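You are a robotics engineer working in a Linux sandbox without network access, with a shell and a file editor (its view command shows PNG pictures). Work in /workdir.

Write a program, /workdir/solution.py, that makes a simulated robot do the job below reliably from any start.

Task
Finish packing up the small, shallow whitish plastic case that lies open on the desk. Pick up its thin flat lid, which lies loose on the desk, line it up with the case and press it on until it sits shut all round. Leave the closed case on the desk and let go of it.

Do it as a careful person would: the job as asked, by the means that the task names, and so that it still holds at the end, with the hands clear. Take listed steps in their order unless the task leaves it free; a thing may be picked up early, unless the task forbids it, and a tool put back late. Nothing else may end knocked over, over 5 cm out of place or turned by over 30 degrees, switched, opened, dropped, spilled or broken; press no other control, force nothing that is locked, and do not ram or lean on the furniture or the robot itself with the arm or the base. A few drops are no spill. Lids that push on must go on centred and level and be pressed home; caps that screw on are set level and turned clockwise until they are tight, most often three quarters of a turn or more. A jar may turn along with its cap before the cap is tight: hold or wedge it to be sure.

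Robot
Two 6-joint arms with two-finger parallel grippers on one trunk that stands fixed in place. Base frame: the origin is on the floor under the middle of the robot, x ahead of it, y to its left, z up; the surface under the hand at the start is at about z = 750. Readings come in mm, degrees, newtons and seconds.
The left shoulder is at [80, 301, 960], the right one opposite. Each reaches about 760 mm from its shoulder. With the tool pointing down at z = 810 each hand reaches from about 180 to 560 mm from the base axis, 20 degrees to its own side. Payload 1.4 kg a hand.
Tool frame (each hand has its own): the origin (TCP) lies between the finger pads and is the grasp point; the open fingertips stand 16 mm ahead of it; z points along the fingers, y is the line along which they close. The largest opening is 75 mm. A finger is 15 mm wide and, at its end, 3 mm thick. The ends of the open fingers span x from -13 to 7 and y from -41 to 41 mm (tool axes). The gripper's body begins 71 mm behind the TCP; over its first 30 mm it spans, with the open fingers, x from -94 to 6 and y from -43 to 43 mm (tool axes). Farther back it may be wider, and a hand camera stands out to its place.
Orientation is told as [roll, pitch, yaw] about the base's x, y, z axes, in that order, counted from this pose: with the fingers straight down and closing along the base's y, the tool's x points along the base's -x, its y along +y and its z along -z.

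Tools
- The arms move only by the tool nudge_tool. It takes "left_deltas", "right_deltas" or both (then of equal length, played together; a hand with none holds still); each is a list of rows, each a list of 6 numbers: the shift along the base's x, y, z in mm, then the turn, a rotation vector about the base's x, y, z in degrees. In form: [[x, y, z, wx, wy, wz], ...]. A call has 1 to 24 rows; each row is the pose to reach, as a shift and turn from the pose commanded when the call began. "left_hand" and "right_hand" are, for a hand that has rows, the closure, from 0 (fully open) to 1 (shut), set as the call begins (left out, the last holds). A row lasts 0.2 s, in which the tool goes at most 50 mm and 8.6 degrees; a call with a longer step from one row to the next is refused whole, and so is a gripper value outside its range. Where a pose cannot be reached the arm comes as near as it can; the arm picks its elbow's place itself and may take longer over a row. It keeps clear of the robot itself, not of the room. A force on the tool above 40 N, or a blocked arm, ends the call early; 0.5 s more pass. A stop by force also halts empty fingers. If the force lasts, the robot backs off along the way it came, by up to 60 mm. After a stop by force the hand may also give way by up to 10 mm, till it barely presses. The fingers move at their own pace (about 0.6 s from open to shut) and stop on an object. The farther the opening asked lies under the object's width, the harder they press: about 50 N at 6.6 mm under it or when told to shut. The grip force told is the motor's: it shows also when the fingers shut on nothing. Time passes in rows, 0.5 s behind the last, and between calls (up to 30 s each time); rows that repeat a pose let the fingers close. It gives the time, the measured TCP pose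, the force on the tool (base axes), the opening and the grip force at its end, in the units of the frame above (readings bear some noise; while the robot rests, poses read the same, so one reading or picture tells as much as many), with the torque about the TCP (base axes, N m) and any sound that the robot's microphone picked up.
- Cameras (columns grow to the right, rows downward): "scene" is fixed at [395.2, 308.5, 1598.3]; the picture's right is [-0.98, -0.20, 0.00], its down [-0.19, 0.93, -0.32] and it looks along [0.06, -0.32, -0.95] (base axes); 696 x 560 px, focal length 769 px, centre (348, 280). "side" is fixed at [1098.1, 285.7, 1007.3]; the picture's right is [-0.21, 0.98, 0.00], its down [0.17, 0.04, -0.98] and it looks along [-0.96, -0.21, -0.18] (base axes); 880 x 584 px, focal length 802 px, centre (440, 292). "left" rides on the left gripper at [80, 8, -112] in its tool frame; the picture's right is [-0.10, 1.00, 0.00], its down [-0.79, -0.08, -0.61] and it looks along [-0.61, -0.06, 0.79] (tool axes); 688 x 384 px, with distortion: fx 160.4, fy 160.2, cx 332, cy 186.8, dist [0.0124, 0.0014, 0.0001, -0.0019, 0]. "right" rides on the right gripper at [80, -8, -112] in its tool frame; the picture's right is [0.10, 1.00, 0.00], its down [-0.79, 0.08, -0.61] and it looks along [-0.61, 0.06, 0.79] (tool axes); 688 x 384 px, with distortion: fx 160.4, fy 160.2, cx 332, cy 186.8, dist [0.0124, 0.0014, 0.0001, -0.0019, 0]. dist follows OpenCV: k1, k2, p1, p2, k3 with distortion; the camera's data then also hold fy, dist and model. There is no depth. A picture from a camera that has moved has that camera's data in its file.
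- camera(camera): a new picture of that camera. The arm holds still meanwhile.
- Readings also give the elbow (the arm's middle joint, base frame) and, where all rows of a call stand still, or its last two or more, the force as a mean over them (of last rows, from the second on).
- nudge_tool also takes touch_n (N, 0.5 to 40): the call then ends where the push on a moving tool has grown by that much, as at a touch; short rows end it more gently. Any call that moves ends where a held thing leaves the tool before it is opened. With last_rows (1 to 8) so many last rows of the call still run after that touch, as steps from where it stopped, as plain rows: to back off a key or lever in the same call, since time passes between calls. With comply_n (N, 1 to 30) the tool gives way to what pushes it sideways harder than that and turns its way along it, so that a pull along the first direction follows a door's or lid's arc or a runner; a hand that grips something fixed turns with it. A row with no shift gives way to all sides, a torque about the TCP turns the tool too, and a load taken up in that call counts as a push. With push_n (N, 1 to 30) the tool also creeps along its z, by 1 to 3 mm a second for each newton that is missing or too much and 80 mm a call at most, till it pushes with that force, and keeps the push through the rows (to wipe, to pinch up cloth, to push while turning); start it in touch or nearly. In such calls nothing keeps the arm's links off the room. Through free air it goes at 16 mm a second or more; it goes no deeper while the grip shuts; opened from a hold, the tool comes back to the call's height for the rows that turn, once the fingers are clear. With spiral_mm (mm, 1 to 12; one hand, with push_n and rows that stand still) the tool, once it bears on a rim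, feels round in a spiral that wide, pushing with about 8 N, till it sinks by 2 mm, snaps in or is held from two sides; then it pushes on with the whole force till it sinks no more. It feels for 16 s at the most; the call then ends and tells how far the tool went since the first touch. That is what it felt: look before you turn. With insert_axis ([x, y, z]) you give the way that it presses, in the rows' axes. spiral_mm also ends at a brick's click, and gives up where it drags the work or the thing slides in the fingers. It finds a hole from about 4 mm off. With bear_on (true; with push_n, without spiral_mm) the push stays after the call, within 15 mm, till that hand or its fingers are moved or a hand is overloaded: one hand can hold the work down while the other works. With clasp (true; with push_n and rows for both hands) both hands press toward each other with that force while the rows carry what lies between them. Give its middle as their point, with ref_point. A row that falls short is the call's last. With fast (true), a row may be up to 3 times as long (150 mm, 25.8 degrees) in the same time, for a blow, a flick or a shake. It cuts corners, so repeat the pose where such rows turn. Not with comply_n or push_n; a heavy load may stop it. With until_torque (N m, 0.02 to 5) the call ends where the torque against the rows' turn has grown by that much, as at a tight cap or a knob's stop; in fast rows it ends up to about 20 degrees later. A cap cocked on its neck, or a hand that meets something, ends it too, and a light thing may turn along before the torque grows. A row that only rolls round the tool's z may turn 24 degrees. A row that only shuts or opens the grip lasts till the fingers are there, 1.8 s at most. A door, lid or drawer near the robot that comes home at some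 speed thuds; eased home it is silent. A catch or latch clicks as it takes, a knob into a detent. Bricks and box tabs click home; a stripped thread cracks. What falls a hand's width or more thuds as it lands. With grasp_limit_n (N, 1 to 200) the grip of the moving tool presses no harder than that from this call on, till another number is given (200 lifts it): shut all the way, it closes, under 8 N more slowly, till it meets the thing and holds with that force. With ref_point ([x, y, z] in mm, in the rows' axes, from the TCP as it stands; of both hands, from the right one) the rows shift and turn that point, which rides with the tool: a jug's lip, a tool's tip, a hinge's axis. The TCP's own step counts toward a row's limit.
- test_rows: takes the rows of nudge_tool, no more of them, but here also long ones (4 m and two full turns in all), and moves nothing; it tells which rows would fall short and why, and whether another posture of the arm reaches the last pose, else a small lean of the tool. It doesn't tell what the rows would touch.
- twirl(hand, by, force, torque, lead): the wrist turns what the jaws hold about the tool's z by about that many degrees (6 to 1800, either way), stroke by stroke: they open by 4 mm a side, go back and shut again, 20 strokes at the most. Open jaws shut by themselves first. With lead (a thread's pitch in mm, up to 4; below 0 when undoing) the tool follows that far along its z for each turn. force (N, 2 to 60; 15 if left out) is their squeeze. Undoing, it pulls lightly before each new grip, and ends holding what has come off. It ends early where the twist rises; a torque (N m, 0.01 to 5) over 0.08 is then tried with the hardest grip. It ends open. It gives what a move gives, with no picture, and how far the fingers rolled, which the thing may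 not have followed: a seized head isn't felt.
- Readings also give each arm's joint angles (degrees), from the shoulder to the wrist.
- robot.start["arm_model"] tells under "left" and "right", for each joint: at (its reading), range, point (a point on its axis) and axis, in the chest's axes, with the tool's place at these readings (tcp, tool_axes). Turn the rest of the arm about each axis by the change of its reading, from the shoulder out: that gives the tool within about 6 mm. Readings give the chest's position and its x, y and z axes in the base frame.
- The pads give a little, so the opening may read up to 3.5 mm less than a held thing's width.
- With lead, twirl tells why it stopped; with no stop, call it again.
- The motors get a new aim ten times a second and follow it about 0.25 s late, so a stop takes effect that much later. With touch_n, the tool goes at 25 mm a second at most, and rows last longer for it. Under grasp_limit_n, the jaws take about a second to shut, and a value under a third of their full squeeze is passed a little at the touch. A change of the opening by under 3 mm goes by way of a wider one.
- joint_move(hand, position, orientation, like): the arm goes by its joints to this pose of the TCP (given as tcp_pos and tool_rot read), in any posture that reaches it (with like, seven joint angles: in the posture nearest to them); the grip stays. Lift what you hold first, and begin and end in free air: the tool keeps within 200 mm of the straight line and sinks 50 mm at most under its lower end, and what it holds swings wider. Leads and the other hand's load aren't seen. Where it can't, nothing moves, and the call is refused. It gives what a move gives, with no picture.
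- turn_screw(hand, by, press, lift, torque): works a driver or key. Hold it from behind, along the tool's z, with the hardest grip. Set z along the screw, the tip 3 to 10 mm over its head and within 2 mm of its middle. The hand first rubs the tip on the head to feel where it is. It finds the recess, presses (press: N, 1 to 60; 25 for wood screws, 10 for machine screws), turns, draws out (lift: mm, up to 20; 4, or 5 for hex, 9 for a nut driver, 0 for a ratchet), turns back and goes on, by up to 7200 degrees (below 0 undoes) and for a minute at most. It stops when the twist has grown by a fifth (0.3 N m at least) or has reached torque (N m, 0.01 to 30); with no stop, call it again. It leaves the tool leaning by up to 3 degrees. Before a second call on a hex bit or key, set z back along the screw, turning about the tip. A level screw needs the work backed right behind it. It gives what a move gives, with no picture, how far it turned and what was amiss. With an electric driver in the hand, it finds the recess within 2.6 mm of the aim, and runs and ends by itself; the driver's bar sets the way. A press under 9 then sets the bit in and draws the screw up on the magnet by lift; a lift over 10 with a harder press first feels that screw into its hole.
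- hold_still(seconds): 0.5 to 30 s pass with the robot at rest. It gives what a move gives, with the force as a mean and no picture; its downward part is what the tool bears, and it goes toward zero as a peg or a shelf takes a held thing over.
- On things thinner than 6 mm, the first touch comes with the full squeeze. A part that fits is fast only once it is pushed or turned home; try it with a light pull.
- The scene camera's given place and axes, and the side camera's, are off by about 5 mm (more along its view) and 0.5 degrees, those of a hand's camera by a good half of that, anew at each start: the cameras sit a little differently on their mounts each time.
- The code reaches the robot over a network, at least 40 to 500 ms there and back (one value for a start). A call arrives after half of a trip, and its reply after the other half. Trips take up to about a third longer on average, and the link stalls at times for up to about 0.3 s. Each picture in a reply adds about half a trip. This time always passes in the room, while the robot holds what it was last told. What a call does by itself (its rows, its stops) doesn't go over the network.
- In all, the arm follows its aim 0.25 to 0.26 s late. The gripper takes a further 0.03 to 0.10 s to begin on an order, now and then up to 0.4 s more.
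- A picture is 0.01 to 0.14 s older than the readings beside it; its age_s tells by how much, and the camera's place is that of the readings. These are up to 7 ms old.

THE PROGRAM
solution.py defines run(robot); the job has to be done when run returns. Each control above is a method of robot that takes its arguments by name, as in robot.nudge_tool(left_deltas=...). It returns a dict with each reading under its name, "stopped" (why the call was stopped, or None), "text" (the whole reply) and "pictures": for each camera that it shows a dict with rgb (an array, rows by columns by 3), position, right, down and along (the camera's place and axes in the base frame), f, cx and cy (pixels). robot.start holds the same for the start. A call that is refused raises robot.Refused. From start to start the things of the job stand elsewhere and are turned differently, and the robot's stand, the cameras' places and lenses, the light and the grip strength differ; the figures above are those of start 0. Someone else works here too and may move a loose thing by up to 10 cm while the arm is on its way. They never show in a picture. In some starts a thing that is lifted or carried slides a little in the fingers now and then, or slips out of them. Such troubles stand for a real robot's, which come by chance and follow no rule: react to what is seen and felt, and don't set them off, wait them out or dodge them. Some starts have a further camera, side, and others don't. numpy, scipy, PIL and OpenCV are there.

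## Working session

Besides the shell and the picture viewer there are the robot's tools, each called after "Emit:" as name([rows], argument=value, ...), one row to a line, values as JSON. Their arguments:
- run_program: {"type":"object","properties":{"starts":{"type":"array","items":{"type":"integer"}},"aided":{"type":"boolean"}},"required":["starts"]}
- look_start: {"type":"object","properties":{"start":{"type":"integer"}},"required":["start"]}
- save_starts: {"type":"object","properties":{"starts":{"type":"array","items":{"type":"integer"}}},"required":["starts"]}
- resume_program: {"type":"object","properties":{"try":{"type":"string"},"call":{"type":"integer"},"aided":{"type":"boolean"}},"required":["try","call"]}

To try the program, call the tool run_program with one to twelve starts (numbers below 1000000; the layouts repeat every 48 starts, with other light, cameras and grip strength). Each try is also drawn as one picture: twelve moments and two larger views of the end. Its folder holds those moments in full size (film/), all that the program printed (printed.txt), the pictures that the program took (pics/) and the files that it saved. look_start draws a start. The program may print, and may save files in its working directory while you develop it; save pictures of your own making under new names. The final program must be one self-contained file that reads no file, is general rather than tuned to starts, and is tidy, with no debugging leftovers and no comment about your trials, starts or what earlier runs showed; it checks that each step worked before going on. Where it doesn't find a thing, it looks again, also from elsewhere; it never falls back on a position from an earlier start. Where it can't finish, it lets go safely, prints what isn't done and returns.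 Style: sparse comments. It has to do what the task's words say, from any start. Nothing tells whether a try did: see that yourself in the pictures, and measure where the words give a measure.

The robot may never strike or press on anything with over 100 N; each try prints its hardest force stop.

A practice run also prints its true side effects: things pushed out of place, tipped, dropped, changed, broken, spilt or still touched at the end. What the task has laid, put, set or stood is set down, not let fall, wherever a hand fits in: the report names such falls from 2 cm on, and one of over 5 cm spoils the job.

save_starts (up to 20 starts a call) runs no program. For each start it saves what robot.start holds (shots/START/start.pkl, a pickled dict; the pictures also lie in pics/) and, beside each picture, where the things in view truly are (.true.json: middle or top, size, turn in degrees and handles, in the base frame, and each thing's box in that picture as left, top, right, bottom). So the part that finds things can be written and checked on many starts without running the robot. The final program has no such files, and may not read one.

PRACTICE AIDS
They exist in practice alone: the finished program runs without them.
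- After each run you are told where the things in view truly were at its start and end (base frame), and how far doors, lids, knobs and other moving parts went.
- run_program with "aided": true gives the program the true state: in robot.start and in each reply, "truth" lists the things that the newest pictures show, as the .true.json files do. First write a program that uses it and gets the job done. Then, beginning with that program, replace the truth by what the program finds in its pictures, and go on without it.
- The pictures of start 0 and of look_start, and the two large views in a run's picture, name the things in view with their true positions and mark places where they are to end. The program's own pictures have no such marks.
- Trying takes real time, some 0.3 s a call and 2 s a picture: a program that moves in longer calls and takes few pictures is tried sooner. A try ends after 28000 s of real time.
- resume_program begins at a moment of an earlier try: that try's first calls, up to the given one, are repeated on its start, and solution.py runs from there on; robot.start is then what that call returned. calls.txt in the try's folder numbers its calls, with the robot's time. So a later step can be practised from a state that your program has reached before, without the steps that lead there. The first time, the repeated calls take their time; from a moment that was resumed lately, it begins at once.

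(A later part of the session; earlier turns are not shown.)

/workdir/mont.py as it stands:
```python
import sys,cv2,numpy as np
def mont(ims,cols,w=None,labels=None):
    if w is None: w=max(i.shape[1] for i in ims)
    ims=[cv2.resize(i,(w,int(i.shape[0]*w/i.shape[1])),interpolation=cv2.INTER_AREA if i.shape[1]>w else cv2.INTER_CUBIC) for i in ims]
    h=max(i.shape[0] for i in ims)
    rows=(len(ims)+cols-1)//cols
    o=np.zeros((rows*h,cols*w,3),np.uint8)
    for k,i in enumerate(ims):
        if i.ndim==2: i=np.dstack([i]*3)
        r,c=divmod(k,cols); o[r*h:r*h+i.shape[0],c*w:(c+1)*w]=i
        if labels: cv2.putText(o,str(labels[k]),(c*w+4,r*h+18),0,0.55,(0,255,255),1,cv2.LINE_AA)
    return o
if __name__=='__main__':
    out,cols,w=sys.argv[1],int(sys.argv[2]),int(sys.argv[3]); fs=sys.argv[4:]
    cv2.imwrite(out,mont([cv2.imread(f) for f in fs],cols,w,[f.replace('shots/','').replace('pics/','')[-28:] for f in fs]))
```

```bash
cd /workdir && cat -n p3.py
```

```text
     1	
     2	
     3	# ---------------------------------------------------------------- planning
     4	
     5	# quarter: quarter turns from the thing's length to the way the hand faces; ahead: fingertips past its middle
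     6	Grip = namedtuple("Grip", "arm quarter tilt ahead")
     7	LID_TILTS = np.arange(6.0, 27, 2)
     8	CARRY_TILTS = np.arange(6.0, 46, 3)
     9	STEEPEST = 48.0
    10	FARTHEST_CARRY = 262.0
    11	CARRY_HEIGHT = 42.0
    12	DRAG_LENGTH = 45.0
    13	DRAG_LEANS = [(44, 0), (49, 0), (52, 30), (56, 45), (60, 65), (61, 90)]  # tilt and roll
    14	CAMERA = np.array([80.0, 0.0, -112.0]) - TIP
    15	
    16	
    17	def facing(thing, quarter):
    18	    return thing @ pose(w=vec(0, 0, 90 * quarter))
    19	
    20	
    21	def holding(thing, grip):
    22	    return facing(thing, grip.quarter) @ pose(vec(grip.ahead, 0, 0)) @ aim(0, grip.tilt)
    23	
    24	
    25	def thickness(shape, grip):
    26	    return shape.length if grip.quarter % 2 else shape.width
    27	
    28	
    29	def approach_opening(shape, grip):
    30	    return min(WIDEST, thickness(shape, grip) + 22)
    31	
    32	
    33	def can_grip(thing, grip, margin):
    34	    hand = holding(thing, grip)
    35	    return grip.arm.reaches(raised(hand, -8), margin) & grip.arm.reaches(raised(hand, 60), margin / 2)
    36	
    37	
    38	def refit(thing, grip):
    39	    """The grip, leaning further if the thing turns out to lie farther off."""
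    40	    for tilt in np.arange(grip.tilt, min(grip.tilt + 10, STEEPEST) + 1):
    41	        if can_grip(thing, grip._replace(tilt=tilt), 5):
    42	            return grip._replace(tilt=tilt)
    43	    raise Setback("the planned grip does not reach")
    44	
    45	
    46	def can_seat(case, grip, margin):
    47	    return grip.arm.reaches(holding(case, grip._replace(ahead=8)), margin)
    48	
    49	
    50	def crowding(desk, shape, thing, grip, ignored):
    51	    """Grows where the low parts of the hand would come near other things."""
    52	    y = approach_opening(shape, grip) / 2
    53	    probes = np.array([[0, y, 0], [0, -y, 0], [0, y + 5, -30], [0, -y - 5, -30], CAMERA])
    54	    points = apply(raised(holding(thing, grip), -shape.height), probes)
    55	    lacking = np.maximum(0, [12, 12, 16, 16, 32] - desk.distance(points, ignored, False))
    56	    return (lacking * np.clip((DESK + 62 - points[..., 2]) / 18, 0, 2)).sum(-1)
    57	
    58	
    59	def grips(arms, desk, shape, thing, tilts, margin):
    60	    """Every way to take the thing, each with its cost."""
    61	    found = []
    62	    for arm in arms:
    63	        for quarter in range(4):
    64	            ahead = -np.clip(tilts - 36, 0, 12) * (0.5 if quarter % 2 else 1)
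    65	            every = Grip(arm, quarter, tilts, ahead)
    66	            costs = tilts + 0.08 * arm.askew(holding(thing, every)) + crowding(desk, shape, thing, every, [shape])
    67	            costs += 15 * (shape == LID and quarter % 2)
    68	            found += [(costs[i], Grip(arm, quarter, tilts[i], ahead[i]))
    69	                      for i in np.flatnonzero(can_grip(thing, every, margin))]
    70	    return sorted(found, key=lambda f: f[0])
    71	
    72	
    73	def direct_grip(desk, lid_grips, case, margin):
    74	    """The best grip on the lid that also serves to seat it where the case stands, with its cost."""
    75	    options = []
    76	    for cost, grip in lid_grips if desk.distance(place(case), desk.things, True) > 40 else ():
    77	        for flip in (0, 2):
    78	            there = grip._replace(quarter=grip.quarter + flip)
    79	            if can_seat(case, there, margin):
    80	                options.append((cost + 0.08 * grip.arm.askew(holding(case, there)), grip))
    81	    return min(options, key=lambda o: o[0], default=(np.inf, None))
    82	
    83	
    84	def best_move(desk, shape, carry_grips, users, anchors):
    85	    """The grip and the free spot with which to bring a thing where one of the users' grips works well."""
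    86	    thing = desk.things[shape]
    87	    other = desk.things[LID if shape == CASE else CASE]
    88	    spots = lying(shape, *grid(np.arange(300, 700, 15), np.arange(-300, 320, 15)).T, 0)
    89	    room = desk.distance(place(spots), desk.things, True)
    90	    farthest = np.max([apart(spots, anchor) for anchor in anchors], 0)
    91	    keep = (room > 50) & (apart(spots, thing) > 15) & (apart(spots, other) > 85) & (farthest < FARTHEST_CARRY)
    92	    spots, room, farthest = spots[keep], room[keep], farthest[keep]
    93	    if not len(spots):
    94	        return None
    95	    way = place(thing) + np.linspace(0, 1, 12)[:, None, None] * (place(spots) - place(thing))
    96	    base = (0.03 * apart(spots, thing) + 0.04 * apart(spots, other) + 0.2 * np.maximum(0, 75 - room)
    97	            + 0.2 * np.maximum(0, farthest - FARTHEST_CARRY + 40)
    98	            + 0.5 * np.maximum(0, 40 - desk.distance(way, [shape], False)).mean(0))
    99	    skews = np.arange(-40.0, 41, 20)[:, None]
   100	    options = []
   101	    for use_cost, user in users:
   102	        goals = spots @ pose(w=vec(0, 0, user.arm.bearing(spots) + skews - 90 * user.quarter))
   103	        useful = can_seat(goals, user, 25)
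   104	        goals, costs = goals[useful], (use_cost + base + 0.08 * np.abs(skews))[useful]
   105	        for carry_cost, grip in carry_grips if len(goals) else ():
   106	            for goal in (goals, facing(goals, 2)):
   107	                total = (costs + 0.7 * carry_cost + 0.03 * np.abs(wrap(heading(goal) - heading(thing)))
   108	                         + 0.05 * grip.arm.askew(holding(goal, grip)) + crowding(desk, shape, goal, grip, [shape]))
   109	                total[~can_grip(goal, grip, 15)] = np.inf
   110	                options.append((total.min(), grip, goal[total.argmin()]))
   111	    cost, grip, goal = min(options, key=lambda o: o[0], default=(np.inf, None, None))
   112	    log("  cost", shape.name, round(cost, 1))  #D
   113	    return None if np.isinf(cost) else (grip, goal)
   114	
   115	
   116	def leanest(options, each):
   117	    """The cheapest few options for each arm and quarter."""
   118	    counts = {}
   119	    for option in options:
   120	        counts.setdefault(option[1][:2], []).append(option)
   121	    return [option for group in counts.values() for option in group[:4 * each:4]]
   122	
   123	
   124	# ---------------------------------------------------------------- the job
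   125	
   126	class Job:
   127	    def __init__(self, robot):
   128	        self.link = Link(robot)
   129	        self.arms = [Arm(self.link, side) for side in ("left", "right")]
   130	        self.load = None
   131	        self.origins = {}
   132	        self.arranged = False
   133	        self.margin = 15.0
   134	
   135	    def survey(self):
   136	        for arm in self.arms:
   137	            arm.park()
   138	        view = View(self.link.call("camera", camera="scene")["pictures"]["scene"])
   139	        things = view.things(lying(LID, 560, 50, 0), 330)
   140	        log("survey", {s.name: np.r_[place(T), heading(T)] for s, T in things.items()})  #D
   141	        return view, things
   142	
   143	    def sight(self, arm, view, shape, guess, radius):
   144	        """Finds a thing on the desk near the guess in a hand's picture."""
   145	        about = place(guess)
   146	        frames = [moved(guess, np.r_[UP * z, arm.hand[:3, 1] * t]) for z, t in grid([-9, 0, 9], [-4, 0, 4])]
   147	        rough = sorted((view.sweep(shape, frame, radius, range(-12, 13, 4))[0] for frame in frames), key=lambda r: -r[0])
   148	        fits = [view.fit(shape, T, [15, 15, 12, 3, 3, 8], pose([*place(T)[:2], about[2]], UP * heading(T)))
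   149	                for T in (guess, rough[0][1], rough[1][1])]
   150	        seen, quality = max(fits, key=lambda f: f[1] - 0.01 * slope(f[0]))
   151	        log("  sight", shape.name, "rough", round(rough[0][0], 2), "q", round(quality, 2), place(seen), turn(seen))  #D
   152	        if quality > 0.7 and slope(seen) < 9 and abs(place(seen)[2] - about[2]) < 25:
   153	            return seen
   154	        return None
   155	
   156	    def locate(self, arm, view, shape, guess):
   157	        seen = self.sight(arm, view, shape, guess, 30)
   158	        if seen is None:
   159	            rough = view.things(lying(LID, *place(guess)[:2], 0), 135).get(shape)
   160	            if rough is not None:
   161	                rough = facing(rough, 2 * round(wrap(heading(guess) - heading(rough)) / 180))
   162	                seen = self.sight(arm, view, shape, rough, 15)
   163	        return None if seen is None else arm.learn(shape, seen)
   164	
   165	    def hover(self, arm, shape, thing, goal, heights, opening):
   166	        """Comes down over a thing in steps, looking before each. goal gives the hand's pose from the thing's."""
   167	        expected = thing
   168	        arm.travel(raised(goal(thing), heights[-1]), opening=opening)
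   169	        level = 2
   170	        for _ in range(10):
   171	            thing = self.locate(arm, arm.view(), shape, thing)
   172	            if thing is None or apart(thing, expected) > 40:
   173	                raise Setback(f"the {shape.name} is not where it was")
   174	            off = between(arm.hand, goal(thing))
   175	            miss = np.hypot(*off[:2]) + abs(off[5])
   176	            log("  off", off, "level", level)  #D
   177	            if level == 0 and miss < 7:
   178	                return thing
   179	            if miss < 25:
   180	                level = max(0, level - 1)
   181	            arm.guide(raised(goal(thing), heights[level]), pace=12)
   182	        raise Setback(f"the hand does not settle over the {shape.name}")
   183	
   184	    def pick(self, shape, thing, grip):
   185	        """Takes the thing from the desk. Returns its pose in the hand and how far off the scene picture was."""
   186	        arm, expected = grip.arm, thing
   187	        heights = [14, 32, 60] if grip.tilt < 32 else [30, 50, 80]
   188	        thing = self.hover(arm, shape, thing, lambda T: holding(T, refit(T, grip)), heights,
   189	                           approach_opening(shape, grip))
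   190	        grip = refit(thing, grip)
   191	        height = arm.touch_down(raised(holding(thing, grip), -shape.height))
   192	        log("  down", between(holding(thing, grip), arm.hand), "tilt", grip.tilt)  #D
   193	        if height > 9:
   194	            raise Setback(f"the fingers did not get down beside the {shape.name}")
   195	        arm.set_fingers(0, grasp_limit_n=15 if shape.wall else 25)
   196	        self.load = (shape, thing, grip)
   197	        self.check_grip()
   198	        held = np.linalg.inv(arm.hand) @ thing
   199	        self.carry(raised(arm.hand, CARRY_HEIGHT - shape.height), pace=8)
   200	        return held, pose(place(thing) - place(expected))
   201	
   202	    def drag(self, shape, thing):
   203	        """Draws a thing that no grip reaches nearer, with the shut fingertips on its floor or top."""
   204	        arm = min(self.arms, key=lambda a: apart(thing, pose(a.pivots[0])))
   205	
   206	        def goal(T):
   207	            for tilt, roll in DRAG_LEANS:
   208	                hand = arm.outward(pose(place(T)) @ aim(arm.bearing(T), tilt, roll), 6)
   209	                if arm.reaches(hand, 3):
   210	                    log("  lean", tilt, roll)  #D
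   211	                    return hand
   212	            raise Setback(f"the {shape.name} is out of reach")
   213	
   214	        thing = self.hover(arm, shape, thing, goal, [25, 45, 70], 0)
   215	        floor = raised(goal(thing), shape.wall - shape.height if shape.wall else 0)
   216	        height = arm.touch_down(floor)
   217	        log("  down", between(floor, arm.hand))  #D
   218	        dbg_side(self)  #D
   219	        if height < shape.height + 4:
   220	            arm.guide(arm.outward(raised(arm.hand, -3), -DRAG_LENGTH), pace=5)
   221	            dbg_side(self)  #D
   222	        arm.guide(raised(arm.hand, 40))
   223	
   224	    def check_grip(self):
   225	        shape, _, grip = self.load
   226	        if not -4 < grip.arm.read("opening") - thickness(shape, grip) < (12 if shape.wall else 1.5):
   227	            raise Setback(f"the {shape.name} is not properly in the fingers")
   228	
   229	    def carry(self, *targets, pace=12):
   230	        self.load[2].arm.guide(*targets, pace=pace)
   231	        self.check_grip()
   232	
   233	    def release(self):
   234	        shape, _, grip = self.load
   235	        grip.arm.set_fingers(approach_opening(shape, grip))
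   236	        self.load = None
   237	        grip.arm.guide(raised(grip.arm.hand, 40))
   238	
   239	    def set_down(self, goal):
   240	        shape, _, grip = self.load
   241	        hand = raised(holding(goal, grip), -shape.height)
   242	        self.carry(raised(hand, CARRY_HEIGHT - shape.height))
   243	        self.carry(raised(hand, 12), pace=8)
   244	        grip.arm.touch_down(hand)
   245	        self.release()
   246	
   247	    def lid_in_hand(self, view, held, firm=False):
   248	        """The lid's pose in the hand, seen anew since it may slide there."""
   249	        hand = self.load[2].arm.hand
   250	        before = hand @ held
   251	        frames = [moved(before, np.r_[UP * z, hand[:3, 1] * t]) for z, t in grid([-4, 0, 4], range(-20, 21, 5))]
   252	        _, rough = max((view.sweep(LID, frame, 14, [0])[0] for frame in frames), key=lambda r: r[0])
   253	        seen, quality = view.fit(LID, before, [0.3] * 6 if firm else [2, 2, 0.8, 1, 1, 1.5])
   254	        other, other_quality = view.fit(LID, rough, [2, 2, 2, 1.5, 1.5, 1.5])
   255	        if other_quality > quality + 0.15:
   256	            seen, quality = other, other_quality
   257	        log("  held q", round(quality, 2), round(other_quality, 2), between(before, seen))  #D
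   258	        if quality < 0.4:
   259	            raise Setback("the lid does not show clearly in the fingers")
   260	        return np.linalg.inv(hand) @ seen
   261	
   262	    def covers(self, held):
   263	        """Outlines of the lid and of the fingers, which hide the case."""
   264	        arm = self.load[2].arm
   265	        y = arm.read("opening") / 2
   266	        fingers = [vec([0, 0, 0, 0, -30], [y, y + 4, y + 22, y, y], [2, 2, -55, -55, -20]) * [1, s, 1] for s in (1, -1)]
   267	        return [apply(arm.hand @ held, corners(LID))] + [apply(arm.hand, finger) for finger in fingers]
   268	
   269	    def lead_in(self, held, case, side, ahead):
   270	        """Brings the lid level onto the rim, from one side and looking on the way.
   271	
   272	        Returns the lid's pose in the hand, the case's pose, and whether the lid was set down."""
   273	        _, _, grip = self.load
   274	        arm = grip.arm
   275	
   276	        def hand_for(aside, gap, outward=0):
   277	            lid = facing(case, grip.quarter) @ pose([ahead, side * aside, LID.height + gap])
   278	            return arm.outward(facing(lid, -grip.quarter) @ np.linalg.inv(held), outward)
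   279	
   280	        clear, before = thickness(CASE, grip) + 24, case
   281	        for aside in (clear, clear + 30, -clear - 15, None):
   282	            if aside is None:
   283	                raise Setback("the case is not where it was")
   284	            if arm.reaches(hand_for(aside * 1.1, 26), 10):
   285	                self.carry(hand_for(aside * 1.1, 26), hand_for(aside, 26))
   286	                view = arm.view()
   287	                held = self.lid_in_hand(view, held)
   288	                seen = self.locate(arm, view, CASE, case)
   289	                if seen is not None:
   290	                    case, side = seen, side * np.sign(aside)
   291	                    break
   292	        if not arm.reaches(hand_for(0, 0), 10):
   293	            raise Setback("the case is out of reach for this grip on the lid")
   294	        if apart(case, before) > 15:
   295	            return held, case, False
   296	        spread = [1.5, 1] if grip.quarter % 2 else [1, 1.5]
   297	        for aside, gap, outward, least in ((20, 18, 6, 0.45), (3, 12, 7, 0.25)):
   298	            self.carry(hand_for(aside, gap, outward), pace=8)
   299	            view = arm.view()
   300	            held = self.lid_in_hand(view, held, firm=True)
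   301	            seen, quality = view.fit(CASE, case, [*spread, 0.3, 0.3, 0.3, 0.7], covers=self.covers(held),
   302	                                     reaches=(4, 2, 1))
   303	            log("  case q", round(quality, 2), between(case, seen))  #D
   304	            if quality < least:
   305	                return held, case, False
   306	            if quality > 0.45:
   307	                case = seen
   308	            dbg_rel(self, "hover", facing(case, grip.quarter), facing(arm.hand @ held, grip.quarter))  #D
   309	        arm.guide(hand_for(0, 4), pace=4)
   310	        dbg_rel(self, "low", facing(case, grip.quarter), facing(arm.hand @ held, grip.quarter), True)  #D
   311	        arm.guide(hand_for(0, -4), pace=4, push=2)
   312	        dbg_rel(self, "land", facing(case, grip.quarter), facing(arm.hand @ held, grip.quarter), True)  #D
   313	        return held, case, True
   314	
   315	    def press(self, arm):
   316	        touching = arm.reading
   317	        for force in (8, 14, 20):
   318	            arm.push_down(touching, force)
   319	            if self.link.snapped:
   320	                break
   321	        log("SNAP", self.link.snapped, force)  #D
   322	        arm.push_down(touching, 2)
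   323	
   324	    def close(self, lid, case, grip):
   325	        held, shift = self.pick(LID, lid, grip)
   326	        arm = grip.arm
   327	        case = shift @ min((case, facing(case, 2)), key=lambda T: arm.askew(holding(T, grip)))
   328	        side = np.sign(place(np.linalg.inv(facing(case, grip.quarter)) @ lid)[1]) or 1
   329	        ahead = 0.0
   330	        for attempt in range(14):
   331	            held, case, landed = self.lead_in(held, case, side, ahead)
   332	            if landed:
   333	                gap = place(arm.hand @ held)[2] - place(case)[2] - LID.height
   334	                self.press(arm)
   335	                dbg_rel(self, "after", facing(case, grip.quarter), facing(arm.hand @ held, grip.quarter), True)  #D
   336	                if self.link.snapped:
   337	                    return self.release()
   338	                ahead = np.clip(-0.75 * (gap + 1.8), -2, 2)
   339	                log("  ahead", round(ahead, 1))  #D
   340	            self.carry(raised(arm.hand, max(0, place(case)[2] + 30 - place(arm.hand @ held)[2])), pace=8)
   341	        raise Setback("the lid did not snap in")
   342	
   343	    def bring(self, desk, shape, users):
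   344	        """Moves a thing to where one of the users' grips can work with it. Tells whether there was a way."""
   345	        thing = desk.things[shape]
   346	        carry_grips = grips(self.arms, desk, shape, thing, CARRY_TILTS, self.margin)
   347	        if not carry_grips:
   348	            log("drag", shape.name)  #D
   349	            self.drag(shape, thing)
   350	            return True
   351	        plan = best_move(desk, shape, leanest(carry_grips, 1), users, [thing, *self.origins.values()])
   352	        if plan:
   353	            log("relocate", shape.name, plan[0].arm.side, np.array(plan[0][1:]), place(plan[1]), heading(plan[1]))  #D
   354	            _, shift = self.pick(shape, thing, plan[0])
   355	            self.set_down(shift @ plan[1])
   356	            self.arranged = True
   357	        return bool(plan)
   358	
   359	    def step(self, view, things):
   360	        if len(things) < 2:
   361	            raise Setback("the lid or the case is not in sight")
   362	        desk = DeskMap(view, things)
   363	        lid, case = things[LID], things[CASE]
   364	        self.origins = {**things, **self.origins}
   365	        lid_grips = grips(self.arms, desk, LID, lid, LID_TILTS, self.margin)
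   366	        cost, grip = direct_grip(desk, lid_grips, case, self.margin)
   367	        handy = (cost < 30 or self.arranged) and apart(case, self.origins[LID]) < FARTHEST_CARRY + 10
   368	        if not (grip and handy) and self.bring(desk, CASE, leanest(lid_grips, 3)):
   369	            return
   370	        if grip:
   371	            log("direct", grip.arm.side, np.array(grip[1:]), round(cost))  #D
   372	            self.close(lid, case, grip)
   373	        elif not self.bring(desk, CASE if lid_grips else LID, [(0, Grip(arm, quarter, 15, 0)) for arm in self.arms
   374	                                                              for quarter in range(1 + bool(lid_grips))]):
   375	            raise Setback("there is no place to work at")
   376	
   377	    def recover(self):
   378	        """Puts back what the hand still holds and opens it."""
   379	        self.margin = min(self.margin + 5, 30)
   380	        if self.load is None:
   381	            return
   382	        shape, origin, grip = self.load
   383	        try:
   384	            self.carry(raised(grip.arm.hand, max(0, DESK + 30 - place(grip.arm.hand)[2])), pace=8)
   385	            self.set_down(origin)
   386	        except Setback:
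   387	            if self.load:
   388	                self.release()
   389	
   390	
   391	def run(robot):
   392	    job = Job(robot)
   393	    for _ in range(8):
   394	        try:
   395	            view, things = job.survey()
   396	            if job.link.snapped and CASE not in things:
   397	                print("The case is shut.")
   398	                return
   399	            job.link.snapped = False
   400	            job.step(view, things)
   401	        except Setback as setback:
   402	            print(f"Setback: {setback}.")
   403	            log("SETBACK", setback)  #D
   404	            job.recover()
   405	    for arm in job.arms:
   406	        arm.park()
   407	    print("Not done: the lid is not pressed onto the case.")
```

```bash
cd /workdir && cat dev.py && cat sm.sh lg.sh mk.sh && cat t3.py && cat vp.py
```

```text
import pickle as _pk
np.set_printoptions(precision=1, suppress=True, linewidth=200)
_LF = open("log.txt", "w"); _PICS = []
def log(*a): print(*a, file=_LF, flush=True)
def dbg_call(name, arguments, state):
    if name == "camera":
        _PICS.append((len(_PICS), arguments["camera"], {k: v for k, v in state.items() if k != "text"})); log(f"   [pic {len(_PICS)-1} {arguments['camera']} t{state['time']}]")
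    extra = [l for l in state["text"].split("\n") if name != "camera" and (not l.startswith(("left_", "right_", "time", "chest", "stops so")) and "allow a turn" not in l)]
    if extra: log("   !!", extra)
_MOV = []
def dbg_arm(a):
    _MOV.append((a.side, a.link.state['time'], a.inverse(a.command)[0], a.inverse(a.reading)[0], a.read('joint angles')))
    log(f"   {a.side[0]} t{a.link.state['time']}", place(a.hand), "lag", between(a.command, a.reading), "Fz", a.read("force")[2], "op", a.read("opening"))
def dbg_rel(job, tag, case, lid, look=False):
    rel = np.linalg.inv(case) @ lid; s = ""
    if "truth" in job.link.robot.start:
        if look: job.load[2].arm.view()
        t = {x["name"]: x for x in job.link.state.get("truth", [])}
        l, c = t.get("plastic case lid"), t.get("small plastic case")
        if l and c: s = f"TRUE {case[:3,:3].T @ (np.array(l['centre']) - c['centre']) - UP * 8.5} yaw {wrap(l['yaw'] - c['yaw'], 180):.0f} tilt {l['tilt']} case {np.array(c['centre'], int)}"
    log("  REL", tag, place(rel) - UP * 5, turn(rel), s)
def dbg_side(job):
    cam = "side" if "side" in job.link.robot.start["pictures"] else "scene"
    job.link.call("camera", camera=cam)
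    log("  TRUTH", [(x["centre"], x["yaw"], x["tilt"]) for x in job.link.state.get("truth", []) if "case" in x["name"]])
_run = run
def run(robot):
    try: _run(robot)
    finally: _pk.dump(_PICS, open("pics.pkl", "wb")); _pk.dump(_MOV, open("mov.pkl", "wb"))
#!/bin/sh
# short summary of runs matching $1
for d in /workdir/runs/$1*; do echo "== $(basename $d)"; /workdir/lg.sh $(basename $d)/../$(basename $d) XXXX 2>/dev/null >/dev/null; cut -c1-190 $d/log.txt | sed 's/  */ /g; s/\[ /[/g; s/array//g' | grep -E "${2:-REL land|SNAP|SETBACK|relocate|direct|drag|ahead|!!|survey}" | grep -v "heard: snap"; done
#!/bin/sh
# usage: lg.sh RUN [grep -v pattern]
cut -c1-190 /workdir/runs/$1*/log.txt | sed 's/  */ /g; s/\[ /[/g' | grep -Ev "${2:-XXXX}"
#!/bin/sh
# usage: mk.sh eN.py : dev build whose run() is replaced by the experiment's
cd /workdir; cat p1.py p2.py p3.py $1 dev.py > solution.py
import pickle,json,sys,time,types
import sol
from sol import *
np.set_printoptions(precision=0,suppress=True,linewidth=200)
for s in eval(sys.argv[1]):
    d=pickle.load(open(f'shots/{s}/start.pkl','rb'));v=View(d['pictures']['scene'])
    job=Job(types.SimpleNamespace(start=d));t0=time.time()
    things=v.things(lying(LID,560,50,0),330)
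    if len(things)<2: print(s,'missing');continue
    desk=DeskMap(v,dict(things));o=[f'{s} {place(things[LID])[:2]}{place(things[CASE])[:2]}'];cur={}
    def mk(view,th):
        import copy
        n=copy.copy(desk);n.bare=desk.bare.copy();n.things=th
        for sh,T in desk.things.items():
            n.bare|=(np.abs(apply(np.linalg.inv(T),n.cells)[...,:2])<[44,32]).all(-1)&desk.desk
        return n
    sol.DeskMap=mk
    def g(grip): return f'{grip.arm.side[0]}{"wl"[grip.quarter%2]}{grip.tilt:.0f}'
    def pick(shape,thing,grip): cur.update(shape=shape,grip=grip,thing=thing);return None,np.eye(4)
    def set_down(goal): things[cur['shape']]=goal;o.append(f"{cur['shape'].name} {g(cur['grip'])}>{place(goal)[:2]} t{wrap(heading(goal)-heading(cur['thing'])):.0f} a{cur['grip'].arm.askew(holding(goal,cur['grip'])):.0f}")
    def drag(shape,thing):
        arm=min(job.arms,key=lambda a: apart(thing,pose(a.pivots[0])));things[shape]=arm.outward(thing,-40);o.append('drag')
    def close(lid,case,grip): cur['done']=1;o.append(f"CLOSE {g(grip)} a{min(grip.arm.askew(holding(T,grip)) for T in (case,facing(case,2))):.0f}")
    job.pick,job.set_down,job.drag,job.close=pick,set_down,drag,close
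    try:
        for _ in range(6):
            job.step(v,things)
            if 'done' in cur:break
    except Setback as e:o.append(str(e))
    print(' | '.join(o),f'{time.time()-t0:.0f}s',flush=True)
import pickle,sys,cv2,glob,numpy as np
from mont import mont
P=pickle.load(open(glob.glob(f'runs/{sys.argv[1]}*/pics.pkl')[0],'rb'))
idx=eval(sys.argv[2]);cols=int(sys.argv[3]);w=int(sys.argv[4]);r=int(sys.argv[5]) if len(sys.argv)>5 else 110
ims=[]
for i in idx:
    _,cam,st=P[i];im=st['pictures'][cam]['rgb'][...,::-1]
    if cam in('left','right'): im=im[max(0,170-r):170+int(r*.7),332-r:332+r]
    ims.append(np.clip(im*1.0,0,255).astype(np.uint8))
cv2.imwrite('v/c.png',mont(ims,cols,w,list(idx)))
```

```bash
cd /workdir && mkdir -p bak && cp p1.py p2.py p3.py dev.py bak/ && time python3 t3.py "range(38)"
```

```text
0 [520.  -9.][590. 227.] | case ll18>[450.  45.] t-14 a15 | CLOSE rw20 a0 5s
1 [431. -85.][677.  23.] | drag | case lw42>[480. -15.] t64 a52 | CLOSE rw12 a20 6s
2 [474. -55.][658. 142.] | case ll36>[495.  30.] t-38 a21 | CLOSE rw20 a0 5s
3 [481. -56.][617.  36.] | case rw42>[405. -15.] t-2 a0 | CLOSE rw6 a0 5s
4 missing
5 missing
6 [471. -50.][586. 168.] | case lw21>[405.  15.] t35 a42 | CLOSE rw6 a40 6s
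7 [478. -43.][724.  58.] | drag | case ll45>[480.  60.] t-24 a20 | CLOSE rw22 a0 6s
8 [485.  23.][615. 116.] | case ll30>[405.  60.] t-44 a9 | CLOSE rw16 a0 5s
9 missing
10 [542. -48.][630. -21.] | case rl42>[465.   0.] t32 a50 | CLOSE rw20 a40 4s
11 [474. -53.][545. -64.] | CLOSE rw20 a19 3s
12 [438.  -8.][605.  -3.] | case lw36>[405.  75.] t52 a61 | CLOSE rw12 a20 6s
13 [505. -89.][660. -64.] | case rw42>[ 495. -180.] t5 a0 | CLOSE rw8 a0 4s
14 [507.  -4.][548. 195.] | case ll6>[435.  45.] t28 a13 | CLOSE rw18 a0 5s
15 [509. -14.][637.  30.] | case lw39>[ 510. -105.] t23 a26 | CLOSE rw16 a40 4s
16 [471. -46.][657.  36.] | case lw42>[405.  15.] t20 a43 | CLOSE rw6 a40 6s
17 [510. -23.][619.  49.] | case ll36>[420. -15.] t-37 a10 | CLOSE rw16 a0 5s
18 [468. -42.][657.  68.] | drag | case lw39>[435.  45.] t3 a57 | CLOSE rw12 a20 6s
19 [438. -75.][592. 162.] | case ll21>[420.  15.] t21 a30 | CLOSE rw6 a40 5s
20 [ 474. -120.][680. -74.] | drag | case rw39>[450. -30.] t10 a20 | CLOSE rw6 a20 7s
21 [480.  31.][612. 277.] | case lw21>[510. 120.] t21 a50 | CLOSE ll8 a40 5s
22 [429. -14.][460. 219.] | case ll6>[360.  45.] t-3 a1 | CLOSE rw6 a0 7s
23 [432. -88.][551. 110.] | case ll15>[420.   0.] t-23 a10 | CLOSE rw6 a0 6s
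24 [516. -12.][690. 139.] | case ll45>[450.  45.] t-58 a15 | CLOSE rw18 a0 3s
25 [473. -48.][513.  49.] | case lw15>[390. -30.] t44 a64 | CLOSE rw6 a20 5s
26 [504. -16.][731.  96.] | drag | drag | case ll39>[570. 180.] t-20 a0 | CLOSE ll20 a0 5s
27 missing
28 [515. -84.][553.  92.] | case lw18>[435. -45.] t41 a57 | CLOSE rw10 a20 5s
29 [513.  -9.][740.  68.] | drag | drag | case ll39>[540. -90.] t-31 a7 | CLOSE rw18 a20 6s
30 [515. -77.][700.  92.] | drag | drag | case lw39>[480.  15.] t9 a71 | CLOSE rw16 a0 8s
31 [544. -47.][748. 175.] | drag | there is no place to work at 5s
32 [469. -47.][624.   0.] | case ll42>[405.  15.] t-35 a8 | CLOSE rw6 a0 5s
33 [469. -51.][555. 132.] | case lw15>[390. -15.] t-32 a56 | CLOSE rw6 a40 8s
34 [518. -14.][725.  38.] | drag | drag | case ll42>[ 525. -105.] t-17 a26 | CLOSE rw18 a0 7s
35 [476.  22.][606. 136.] | case lw27>[390.  30.] t60 a64 | CLOSE rw16 a20 6s
36 [508. -90.][517. 101.] | case ll9>[435. -30.] t21 a13 | CLOSE rw8 a0 9s
37 [437. -89.][528. -18.] | case rw24>[420.   0.] t50 a0 | CLOSE rw6 a0 13s
real	3m24.209s
user	3m26.868s
sys	0m3.191s
```

```bash
cd /workdir && ./sm.sh 024_start31 'REL land|SNAP|SETBACK|relocate|direct|drag|ahead|!!|survey|cost|lean'; cat t8.py
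```

```text
== 024_start31
survey {'lid': ([543.7, -46.9, 755. , 45. ]), 'case': ([747.4, 173.4, 762. , 10. ])}
drag case
 lean 56 45
 lean 56 45
 lean 56 45
 lean 56 45
 lean 56 45
 lean 56 45
 lean 56 45
survey {'lid': ([543.7, -46.9, 755. , 45. ]), 'case': ([726.5, 177. , 762. , 7. ])}
drag case
 lean 52 30
 lean 52 30
 lean 52 30
 lean 52 30
 lean 52 30
 lean 52 30
 lean 52 30
survey {'lid': ([543.7, -46.9, 755. , 45. ]), 'case': ([706.2, 180.2, 762. , 5. ])}
drag case
 lean 49 0
 lean 49 0
 lean 49 0
 lean 49 0
 lean 49 0
 lean 49 0
 lean 49 0
survey {'lid': ([543.7, -46.9, 755. , 45. ]), 'case': ([690.9, 182.9, 762. , 5. ])}
 cost case inf
 cost case 58.2
relocate case left [0. 42. -6.] [510. 75. 762.] -26.573404946260325
survey {'lid': ([543.7, -46.9, 755. , 45. ]), 'case': ([512.9, 67.4, 762. , 158. ])}
 cost case inf
 cost case inf
SETBACK there is no place to work at
survey {'lid': ([543.7, -46.9, 755. , 45. ]), 'case': ([512. , 67.8, 762. , 158. ])}
 cost case inf
 cost case inf
SETBACK there is no place to work at
survey {'lid': ([543.7, -46.9, 755. , 45. ]), 'case': ([512.9, 67.4, 762. , 158. ])}
 cost case inf
 cost case inf
SETBACK there is no place to work at
survey {'lid': ([543.7, -46.9, 755. , 45. ]), 'case': ([512. , 67.8, 762. , 158. ])}
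 cost case inf
 cost case inf
SETBACK there is no place to work at
import pickle,sys,glob,types
from sol import *
from mont import mont
ims=[]
for r,k in eval(sys.argv[1]):
    P=[p for p in pickle.load(open(glob.glob(f'runs/{r}*/pics.pkl')[0],'rb')) if p[1]=='scene']
    v=View(P[k][2]['pictures']['scene']);th=v.things(lying(LID,560,50,0),330);d=DeskMap(v,th)
    im=v.sample(d.cells,v.rgb)[...,::-1].copy();im[d.desk&~d.bare]*=[.5,.5,1.6];im[~d.desk]*=.5
    room=d.distance(d.cells,d.things,True);im[(room>50)&(room<54)]=(0,255,0)
    for y in (300,-300): im[np.abs(np.linalg.norm(d.cells[...,:2]-[60,y],axis=-1)-580)<1]=(255,255,0)
    ims.append(np.clip(im,0,255).astype(np.uint8)[::-1,::-1])
cv2.imwrite('v/c.png',mont(ims,3,420,list(range(len(ims)))))
```

```bash
cd /workdir && for s in 31 26; do ./lg.sh 024_start$s 'pic|sight|lean' | grep -B3 -A7 "^ down" | head -48; echo ======; done; cat vs.py
```

```text
 l t21.1 [754.1 166.4 784. ] lag [-0.4 3.5 2.3 0. 0.4 0.7] Fz 0.9 op 0.1
 off [0.1 -0.6 -22.1 -0.6 -1.1 -0.1] level 0
 l t25.1 [757.9 167. 752.7] lag [6.1 -0.5 15.7 0.1 -1.6 0.1] Fz 4.9 op 0.1
 down [3.6 1.2 0.7 -0.2 -1. 0.2]
 TRUTH [([747.0, 171.0, 756.0], 10.0, 0), ([544.0, -49.0, 752.0], -135.0, 0)]
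 l t28.5 [719.2 173.7 756.6] lag [3.5 -3.1 -0.2 -0.2 -0.8 0.2] Fz -1.6 op 0.1
 TRUTH [([726.0, 174.0, 756.0], 7.0, 0), ([544.0, -49.0, 752.0], -135.0, 0)]
 l t31.0 [717. 174.2 792.1] lag [-1.7 -1.2 -9.3 -0.1 0.5 0.2] Fz -2.8 op 0.1
 l t32.5 [682. 178.9 858.2] lag [0.8 -2.1 -6.8 0.1 0.3 0.1] Fz -1.3 op 0.1
 l t36.3 [275.6 448. 938.3] lag [2.5 -1.1 -1.7 -0.3 -0.2 -0.1] Fz 0.1 op 0.1
survey {'lid': array([543.7, -46.9, 755. , 45. ]), 'case': array([726.5, 177. , 762. , 7. ])}
--
 l t51.8 [733.6 171.4 787.3] lag [4. 1.9 10.7 -0.6 -0.8 0.1] Fz 0.8 op 0.1
 off [-1.7 -0.9 -25.9 -0.4 0.1 0.1] level 0
 l t56.1 [735.1 169.3 753.9] lag [6.6 2. 16.7 0.1 -1.6 0.1] Fz 3.0 op 0.1
 down [3.2 -1.1 1.9 -0.2 -0.9 -0.1]
 TRUTH [([726.0, 174.0, 756.0], 7.0, 0), ([544.0, -49.0, 752.0], -135.0, 0)]
 l t59.5 [696.5 177.8 756.9] lag [3.5 -1.3 -0.8 0. -0.6 0.2] Fz -1.6 op 0.1
 TRUTH [([707.0, 177.0, 756.0], 5.0, 0), ([544.0, -49.0, 752.0], -135.0, 0)]
 l t62.0 [695.8 178.2 794.8] lag [-3.5 -0.1 -11.8 0.2 0.9 0.1] Fz -2.0 op 0.1
 l t63.6 [665.3 182.4 858.9] lag [3.9 -2.4 -6.1 -0.1 -0.2 0.1] Fz -1.8 op 0.1
 l t67.3 [277.2 448.9 938.1] lag [4.1 -0.3 -1.9 -0.1 -0.2 0.2] Fz 0.1 op 0.1
survey {'lid': array([543.7, -46.9, 755. , 45. ]), 'case': array([706.2, 180.2, 762. , 5. ])}
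--
 l t83.1 [711.8 173.1 785.3] lag [1.8 1.8 8.2 0.3 -0.5 0.3] Fz 0.6 op 0.1
 off [2.6 1.2 -23.8 -0.8 -0.7 -0. ] level 0
 l t86.9 [718.7 173.8 755.2] lag [7.6 -2.2 19.1 0. -1.9 -0.3] Fz 3.4 op 0.1
 down [4.4 -0.4 3.2 -0.3 -1. -0.1]
 TRUTH [([707.0, 177.0, 756.0], 5.0, 0), ([544.0, -49.0, 752.0], -135.0, 0)]
 l t90.3 [680.1 181.9 758.1] lag [3.4 -1.3 -0.8 0. -0.5 0.1] Fz -1.8 op 0.1
 TRUTH [([691.0, 180.0, 756.0], 5.0, 0), ([544.0, -49.0, 752.0], -135.0, 0)]
 l t92.8 [677.8 182.1 793.9] lag [-5.3 -0. -13.6 0.3 1.3 -0. ] Fz -3.2 op 0.1
 l t94.3 [645.2 188.5 858.5] lag [2.3 -0.3 -6.5 -0. -0.1 -0. ] Fz -2.2 op 0.1
 l t98.1 [275.3 447.6 938. ] lag [2.2 -1.5 -2. -0.2 0.1 0.1] Fz 0.1 op 0.1
survey {'lid': array([543.7, -46.9, 755. , 45. ]), 'case': array([690.9, 182.9, 762. , 5. ])}
--
 l t115.5 [685.4 177.6 792.5] lag [4.6 1.9 10.2 -0.2 -1.2 0.3] Fz 1.8 op 55.6
 off [-0.8 0.3 -31.4 -0.4 0.4 0.4] level 0
 l t119.6 [686. 178.8 752.1] lag [4.5 -0.8 17.7 0. -1.3 -0.1] Fz 5.2 op 55.6
 down [1.4 0.9 -9.9 -0.2 -0.5 0.1] tilt 42.0
 l t122.5 [688.1 179.9 751.8] lag [6.6 0.3 17.4 0.5 -1.8 0.2] Fz 4.7 op 33.4
 l t124.3 [688.1 180.4 777.8] lag [-2.7 1.1 -13.6 0.5 0.8 -0.1] Fz -2.6 op 33.4
 l t129.0 [502.9 72.5 776.6] lag [-1.5 2.5 -8.5 0.3 0.9 0.5] Fz -3.4 op 33.4
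 l t130.3 [503. 73.8 759.1] lag [1.8 -1.4 4.5 -0.5 -0.4 0. ] Fz 1.7 op 33.4
 l t132.1 [510.2 70.1 751.5] lag [5.6 -1.8 11.5 -0.5 -1.5 -0.2] Fz 5.4 op 33.4
 l t133.7 [509.9 69.4 751.2] lag [5.3 -2.5 11.2 -0.5 -1.5 -0.3] Fz 4.2 op 55.6
 l t135.9 [509.9 70.1 789.3] lag [-2.8 2.3 -9.5 0.3 0.7 -0.1] Fz -1.1 op 55.5
======
 l t26.0 [752.9 101.9 786.4] lag [-0.6 0. 4.9 -0.4 0.4 -0.1] Fz 1.3 op 0.3
 off [0.2 -0.9 -23.8 -0. -0.4 0. ] level 0
 l t30.1 [757.9 99.6 759.4] lag [5.6 -0.2 18.9 -0.7 -1.4 0. ] Fz 2.4 op 0.3
 down [4.8 -1.5 7.4 -0.3 -1.4 -0.1]
 TRUTH [([741.0, 98.0, 756.0], 97.0, 0)]
 l t33.3 [717.1 111.1 760.3] lag [0.5 -2.1 -3.4 -0.3 -0.1 0. ] Fz -2.5 op 0.3
 TRUTH [([720.0, 103.0, 756.0], 97.0, 0), ([509.0, -14.0, 752.0], -135.0, 0)]
 l t35.8 [715.7 111.7 796.1] lag [-1.4 -1.4 -8.8 -0.1 0.6 0.1] Fz -3.6 op 0.3
 l t37.3 [685.5 119.5 859.8] lag [3. -1.7 -5.2 -0.1 -0.2 0.1] Fz -2.0 op 0.3
 l t41.2 [278.2 448. 938.2] lag [5.1 -1.1 -1.8 -0.4 -0.3 0.3] Fz 0.6 op 0.3
survey {'lid': array([504.1, -15.8, 755. , 45. ]), 'case': array([715.2, 100.7, 762. , 95. ])}
--
 l t61.7 [738.3 106.4 787.8] lag [1.9 -4. 11.5 -0.9 -0.5 -0.2] Fz 1.7 op 0.3
 off [-0.7 -0.1 -25.4 0.4 -0.2 -0.1] level 0
 l t65.9 [741.3 103.6 757.2] lag [4.3 -1.5 16.7 -0.9 -1. -0. ] Fz 3.1 op 0.3
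 down [3.7 -2.7 5.2 -0.4 -1.1 -0.1]
 TRUTH [([724.0, 103.0, 760.0], 97.0, 14), ([509.0, -14.0, 752.0], -135.0, 0)]
 l t69.1 [700.6 114.8 758.5] lag [0.5 -2.4 -2.8 -0.2 -0.2 0.1] Fz -1.5 op 0.3
 TRUTH [([703.0, 109.0, 756.0], 96.0, 0), ([509.0, -14.0, 752.0], -135.0, 0)]
 l t71.6 [699.3 115.3 796. ] lag [-1. -1.4 -7.3 0.1 0.4 0.2] Fz -1.6 op 0.3
 l t73.1 [667. 122.8 857.4] lag [0.8 -2.1 -7.6 0. 0.3 -0. ] Fz -0.7 op 0.3
 l t77.1 [276.7 449.5 940.4] lag [3.7 0.3 0.4 -0.2 -0.3 0.2] Fz 0.6 op 0.3
survey {'lid': array([504.1, -15.8, 755. , 45. ]), 'case': array([697.6, 106.2, 762. , 95. ])}
--
 l t96.2 [719.1 109.9 786.7] lag [1.9 -0.4 10. -0.6 -0.5 0.3] Fz 2.2 op 0.3
 off [0.2 -2.1 -24.7 0.2 -0.2 -0.4] level 0
 l t100.3 [724.3 106.2 757.7] lag [5.7 0.4 17. -0.8 -1.3 0.4] Fz 2.3 op 0.3
 down [5. -1.6 5.7 -0.5 -1.4 -0. ]
 TRUTH [([708.0, 108.0, 756.0], 97.0, 0), ([509.0, -14.0, 752.0], -135.0, 0)]
 l t103.6 [684.7 118.8 759. ] lag [1.5 -1.1 -2.6 0.1 -0. 0.3] Fz -1.9 op 0.3
 TRUTH [([689.0, 113.0, 756.0], 98.0, 0), ([509.0, -14.0, 752.0], -135.0, 0)]
 l t106.0 [682.3 119.5 792. ] lag [-5.3 0.4 -16.7 0.3 1.5 0.1] Fz -3.1 op 0.3
 l t107.5 [649.1 128.4 859.2] lag [1.8 -1.3 -5.8 -0. -0.1 0.1] Fz -1.2 op 0.3
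 l t111.5 [276. 447.9 939.3] lag [2.9 -1.2 -0.7 -0.4 -0.4 0.1] Fz 0.7 op 0.3
survey {'lid': array([504.1, -15.8, 755. , 45. ]), 'case': array([684. , 111.9, 762. , 98. ])}
--
 l t127.0 [704. 113.1 783.9] lag [-0.3 -2.6 7. -0.1 -0.4 0.1] Fz 0.2 op 0.3
 off [0.8 0.6 -21.6 0.3 -0.5 0.1] level 0
 l t130.7 [707.4 111.4 751.5] lag [6. -3. 15.4 -0.9 -1.5 -0. ] Fz 4.3 op 0.3
 down [2.6 -2.3 -0.5 -0.3 -0.9 -0.2]
 TRUTH [([694.0, 113.0, 756.0], 99.0, 0), ([509.0, -14.0, 752.0], -135.0, 0)]
 l t133.9 [669.6 121.3 755.1] lag [3.7 -1.1 -0.1 -0.4 -0.5 -0.1] Fz -1.5 op 0.3
 TRUTH [([669.0, 120.0, 756.0], 98.0, 0), ([509.0, -14.0, 752.0], -135.0, 0)]
 l t136.4 [667.7 122.2 791.1] lag [-4.4 1.7 -13.5 0.1 1.3 -0.1] Fz -1.9 op 0.3
 l t137.9 [634.1 132.3 859.7] lag [1.8 -0.3 -5.3 0. -0.1 0.1] Fz -1.0 op 0.3
 l t141.8 [274.7 448.7 940.2] lag [1.6 -0.5 0.2 0.1 0.2 0.1] Fz 0.3 op 0.3
survey {'lid': array([504.1, -15.8, 755. , 45. ]), 'case': array([664.7, 118.2, 762. , 100. ])}
--
======
import pickle,sys,cv2,glob,numpy as np
from mont import mont
from sol import View
ims=[];lab=[]
for r in sys.argv[1].split(','):
    P=pickle.load(open(glob.glob(f'runs/{r}*/pics.pkl')[0],'rb'))
    for i,cam,st in P:
        if cam=='side':
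            p=st['pictures']['side'];u,v=View(p).project(np.array(st['left_tcp_pos'])+[15,0,-5]).astype(int)
            ims.append(p['rgb'][max(0,v-70):v+50,max(0,u-100):u+100,::-1]);lab.append(f'{r[-2:]}:{i}')
cv2.imwrite('v/c.png',mont(ims,4,320,lab))
```

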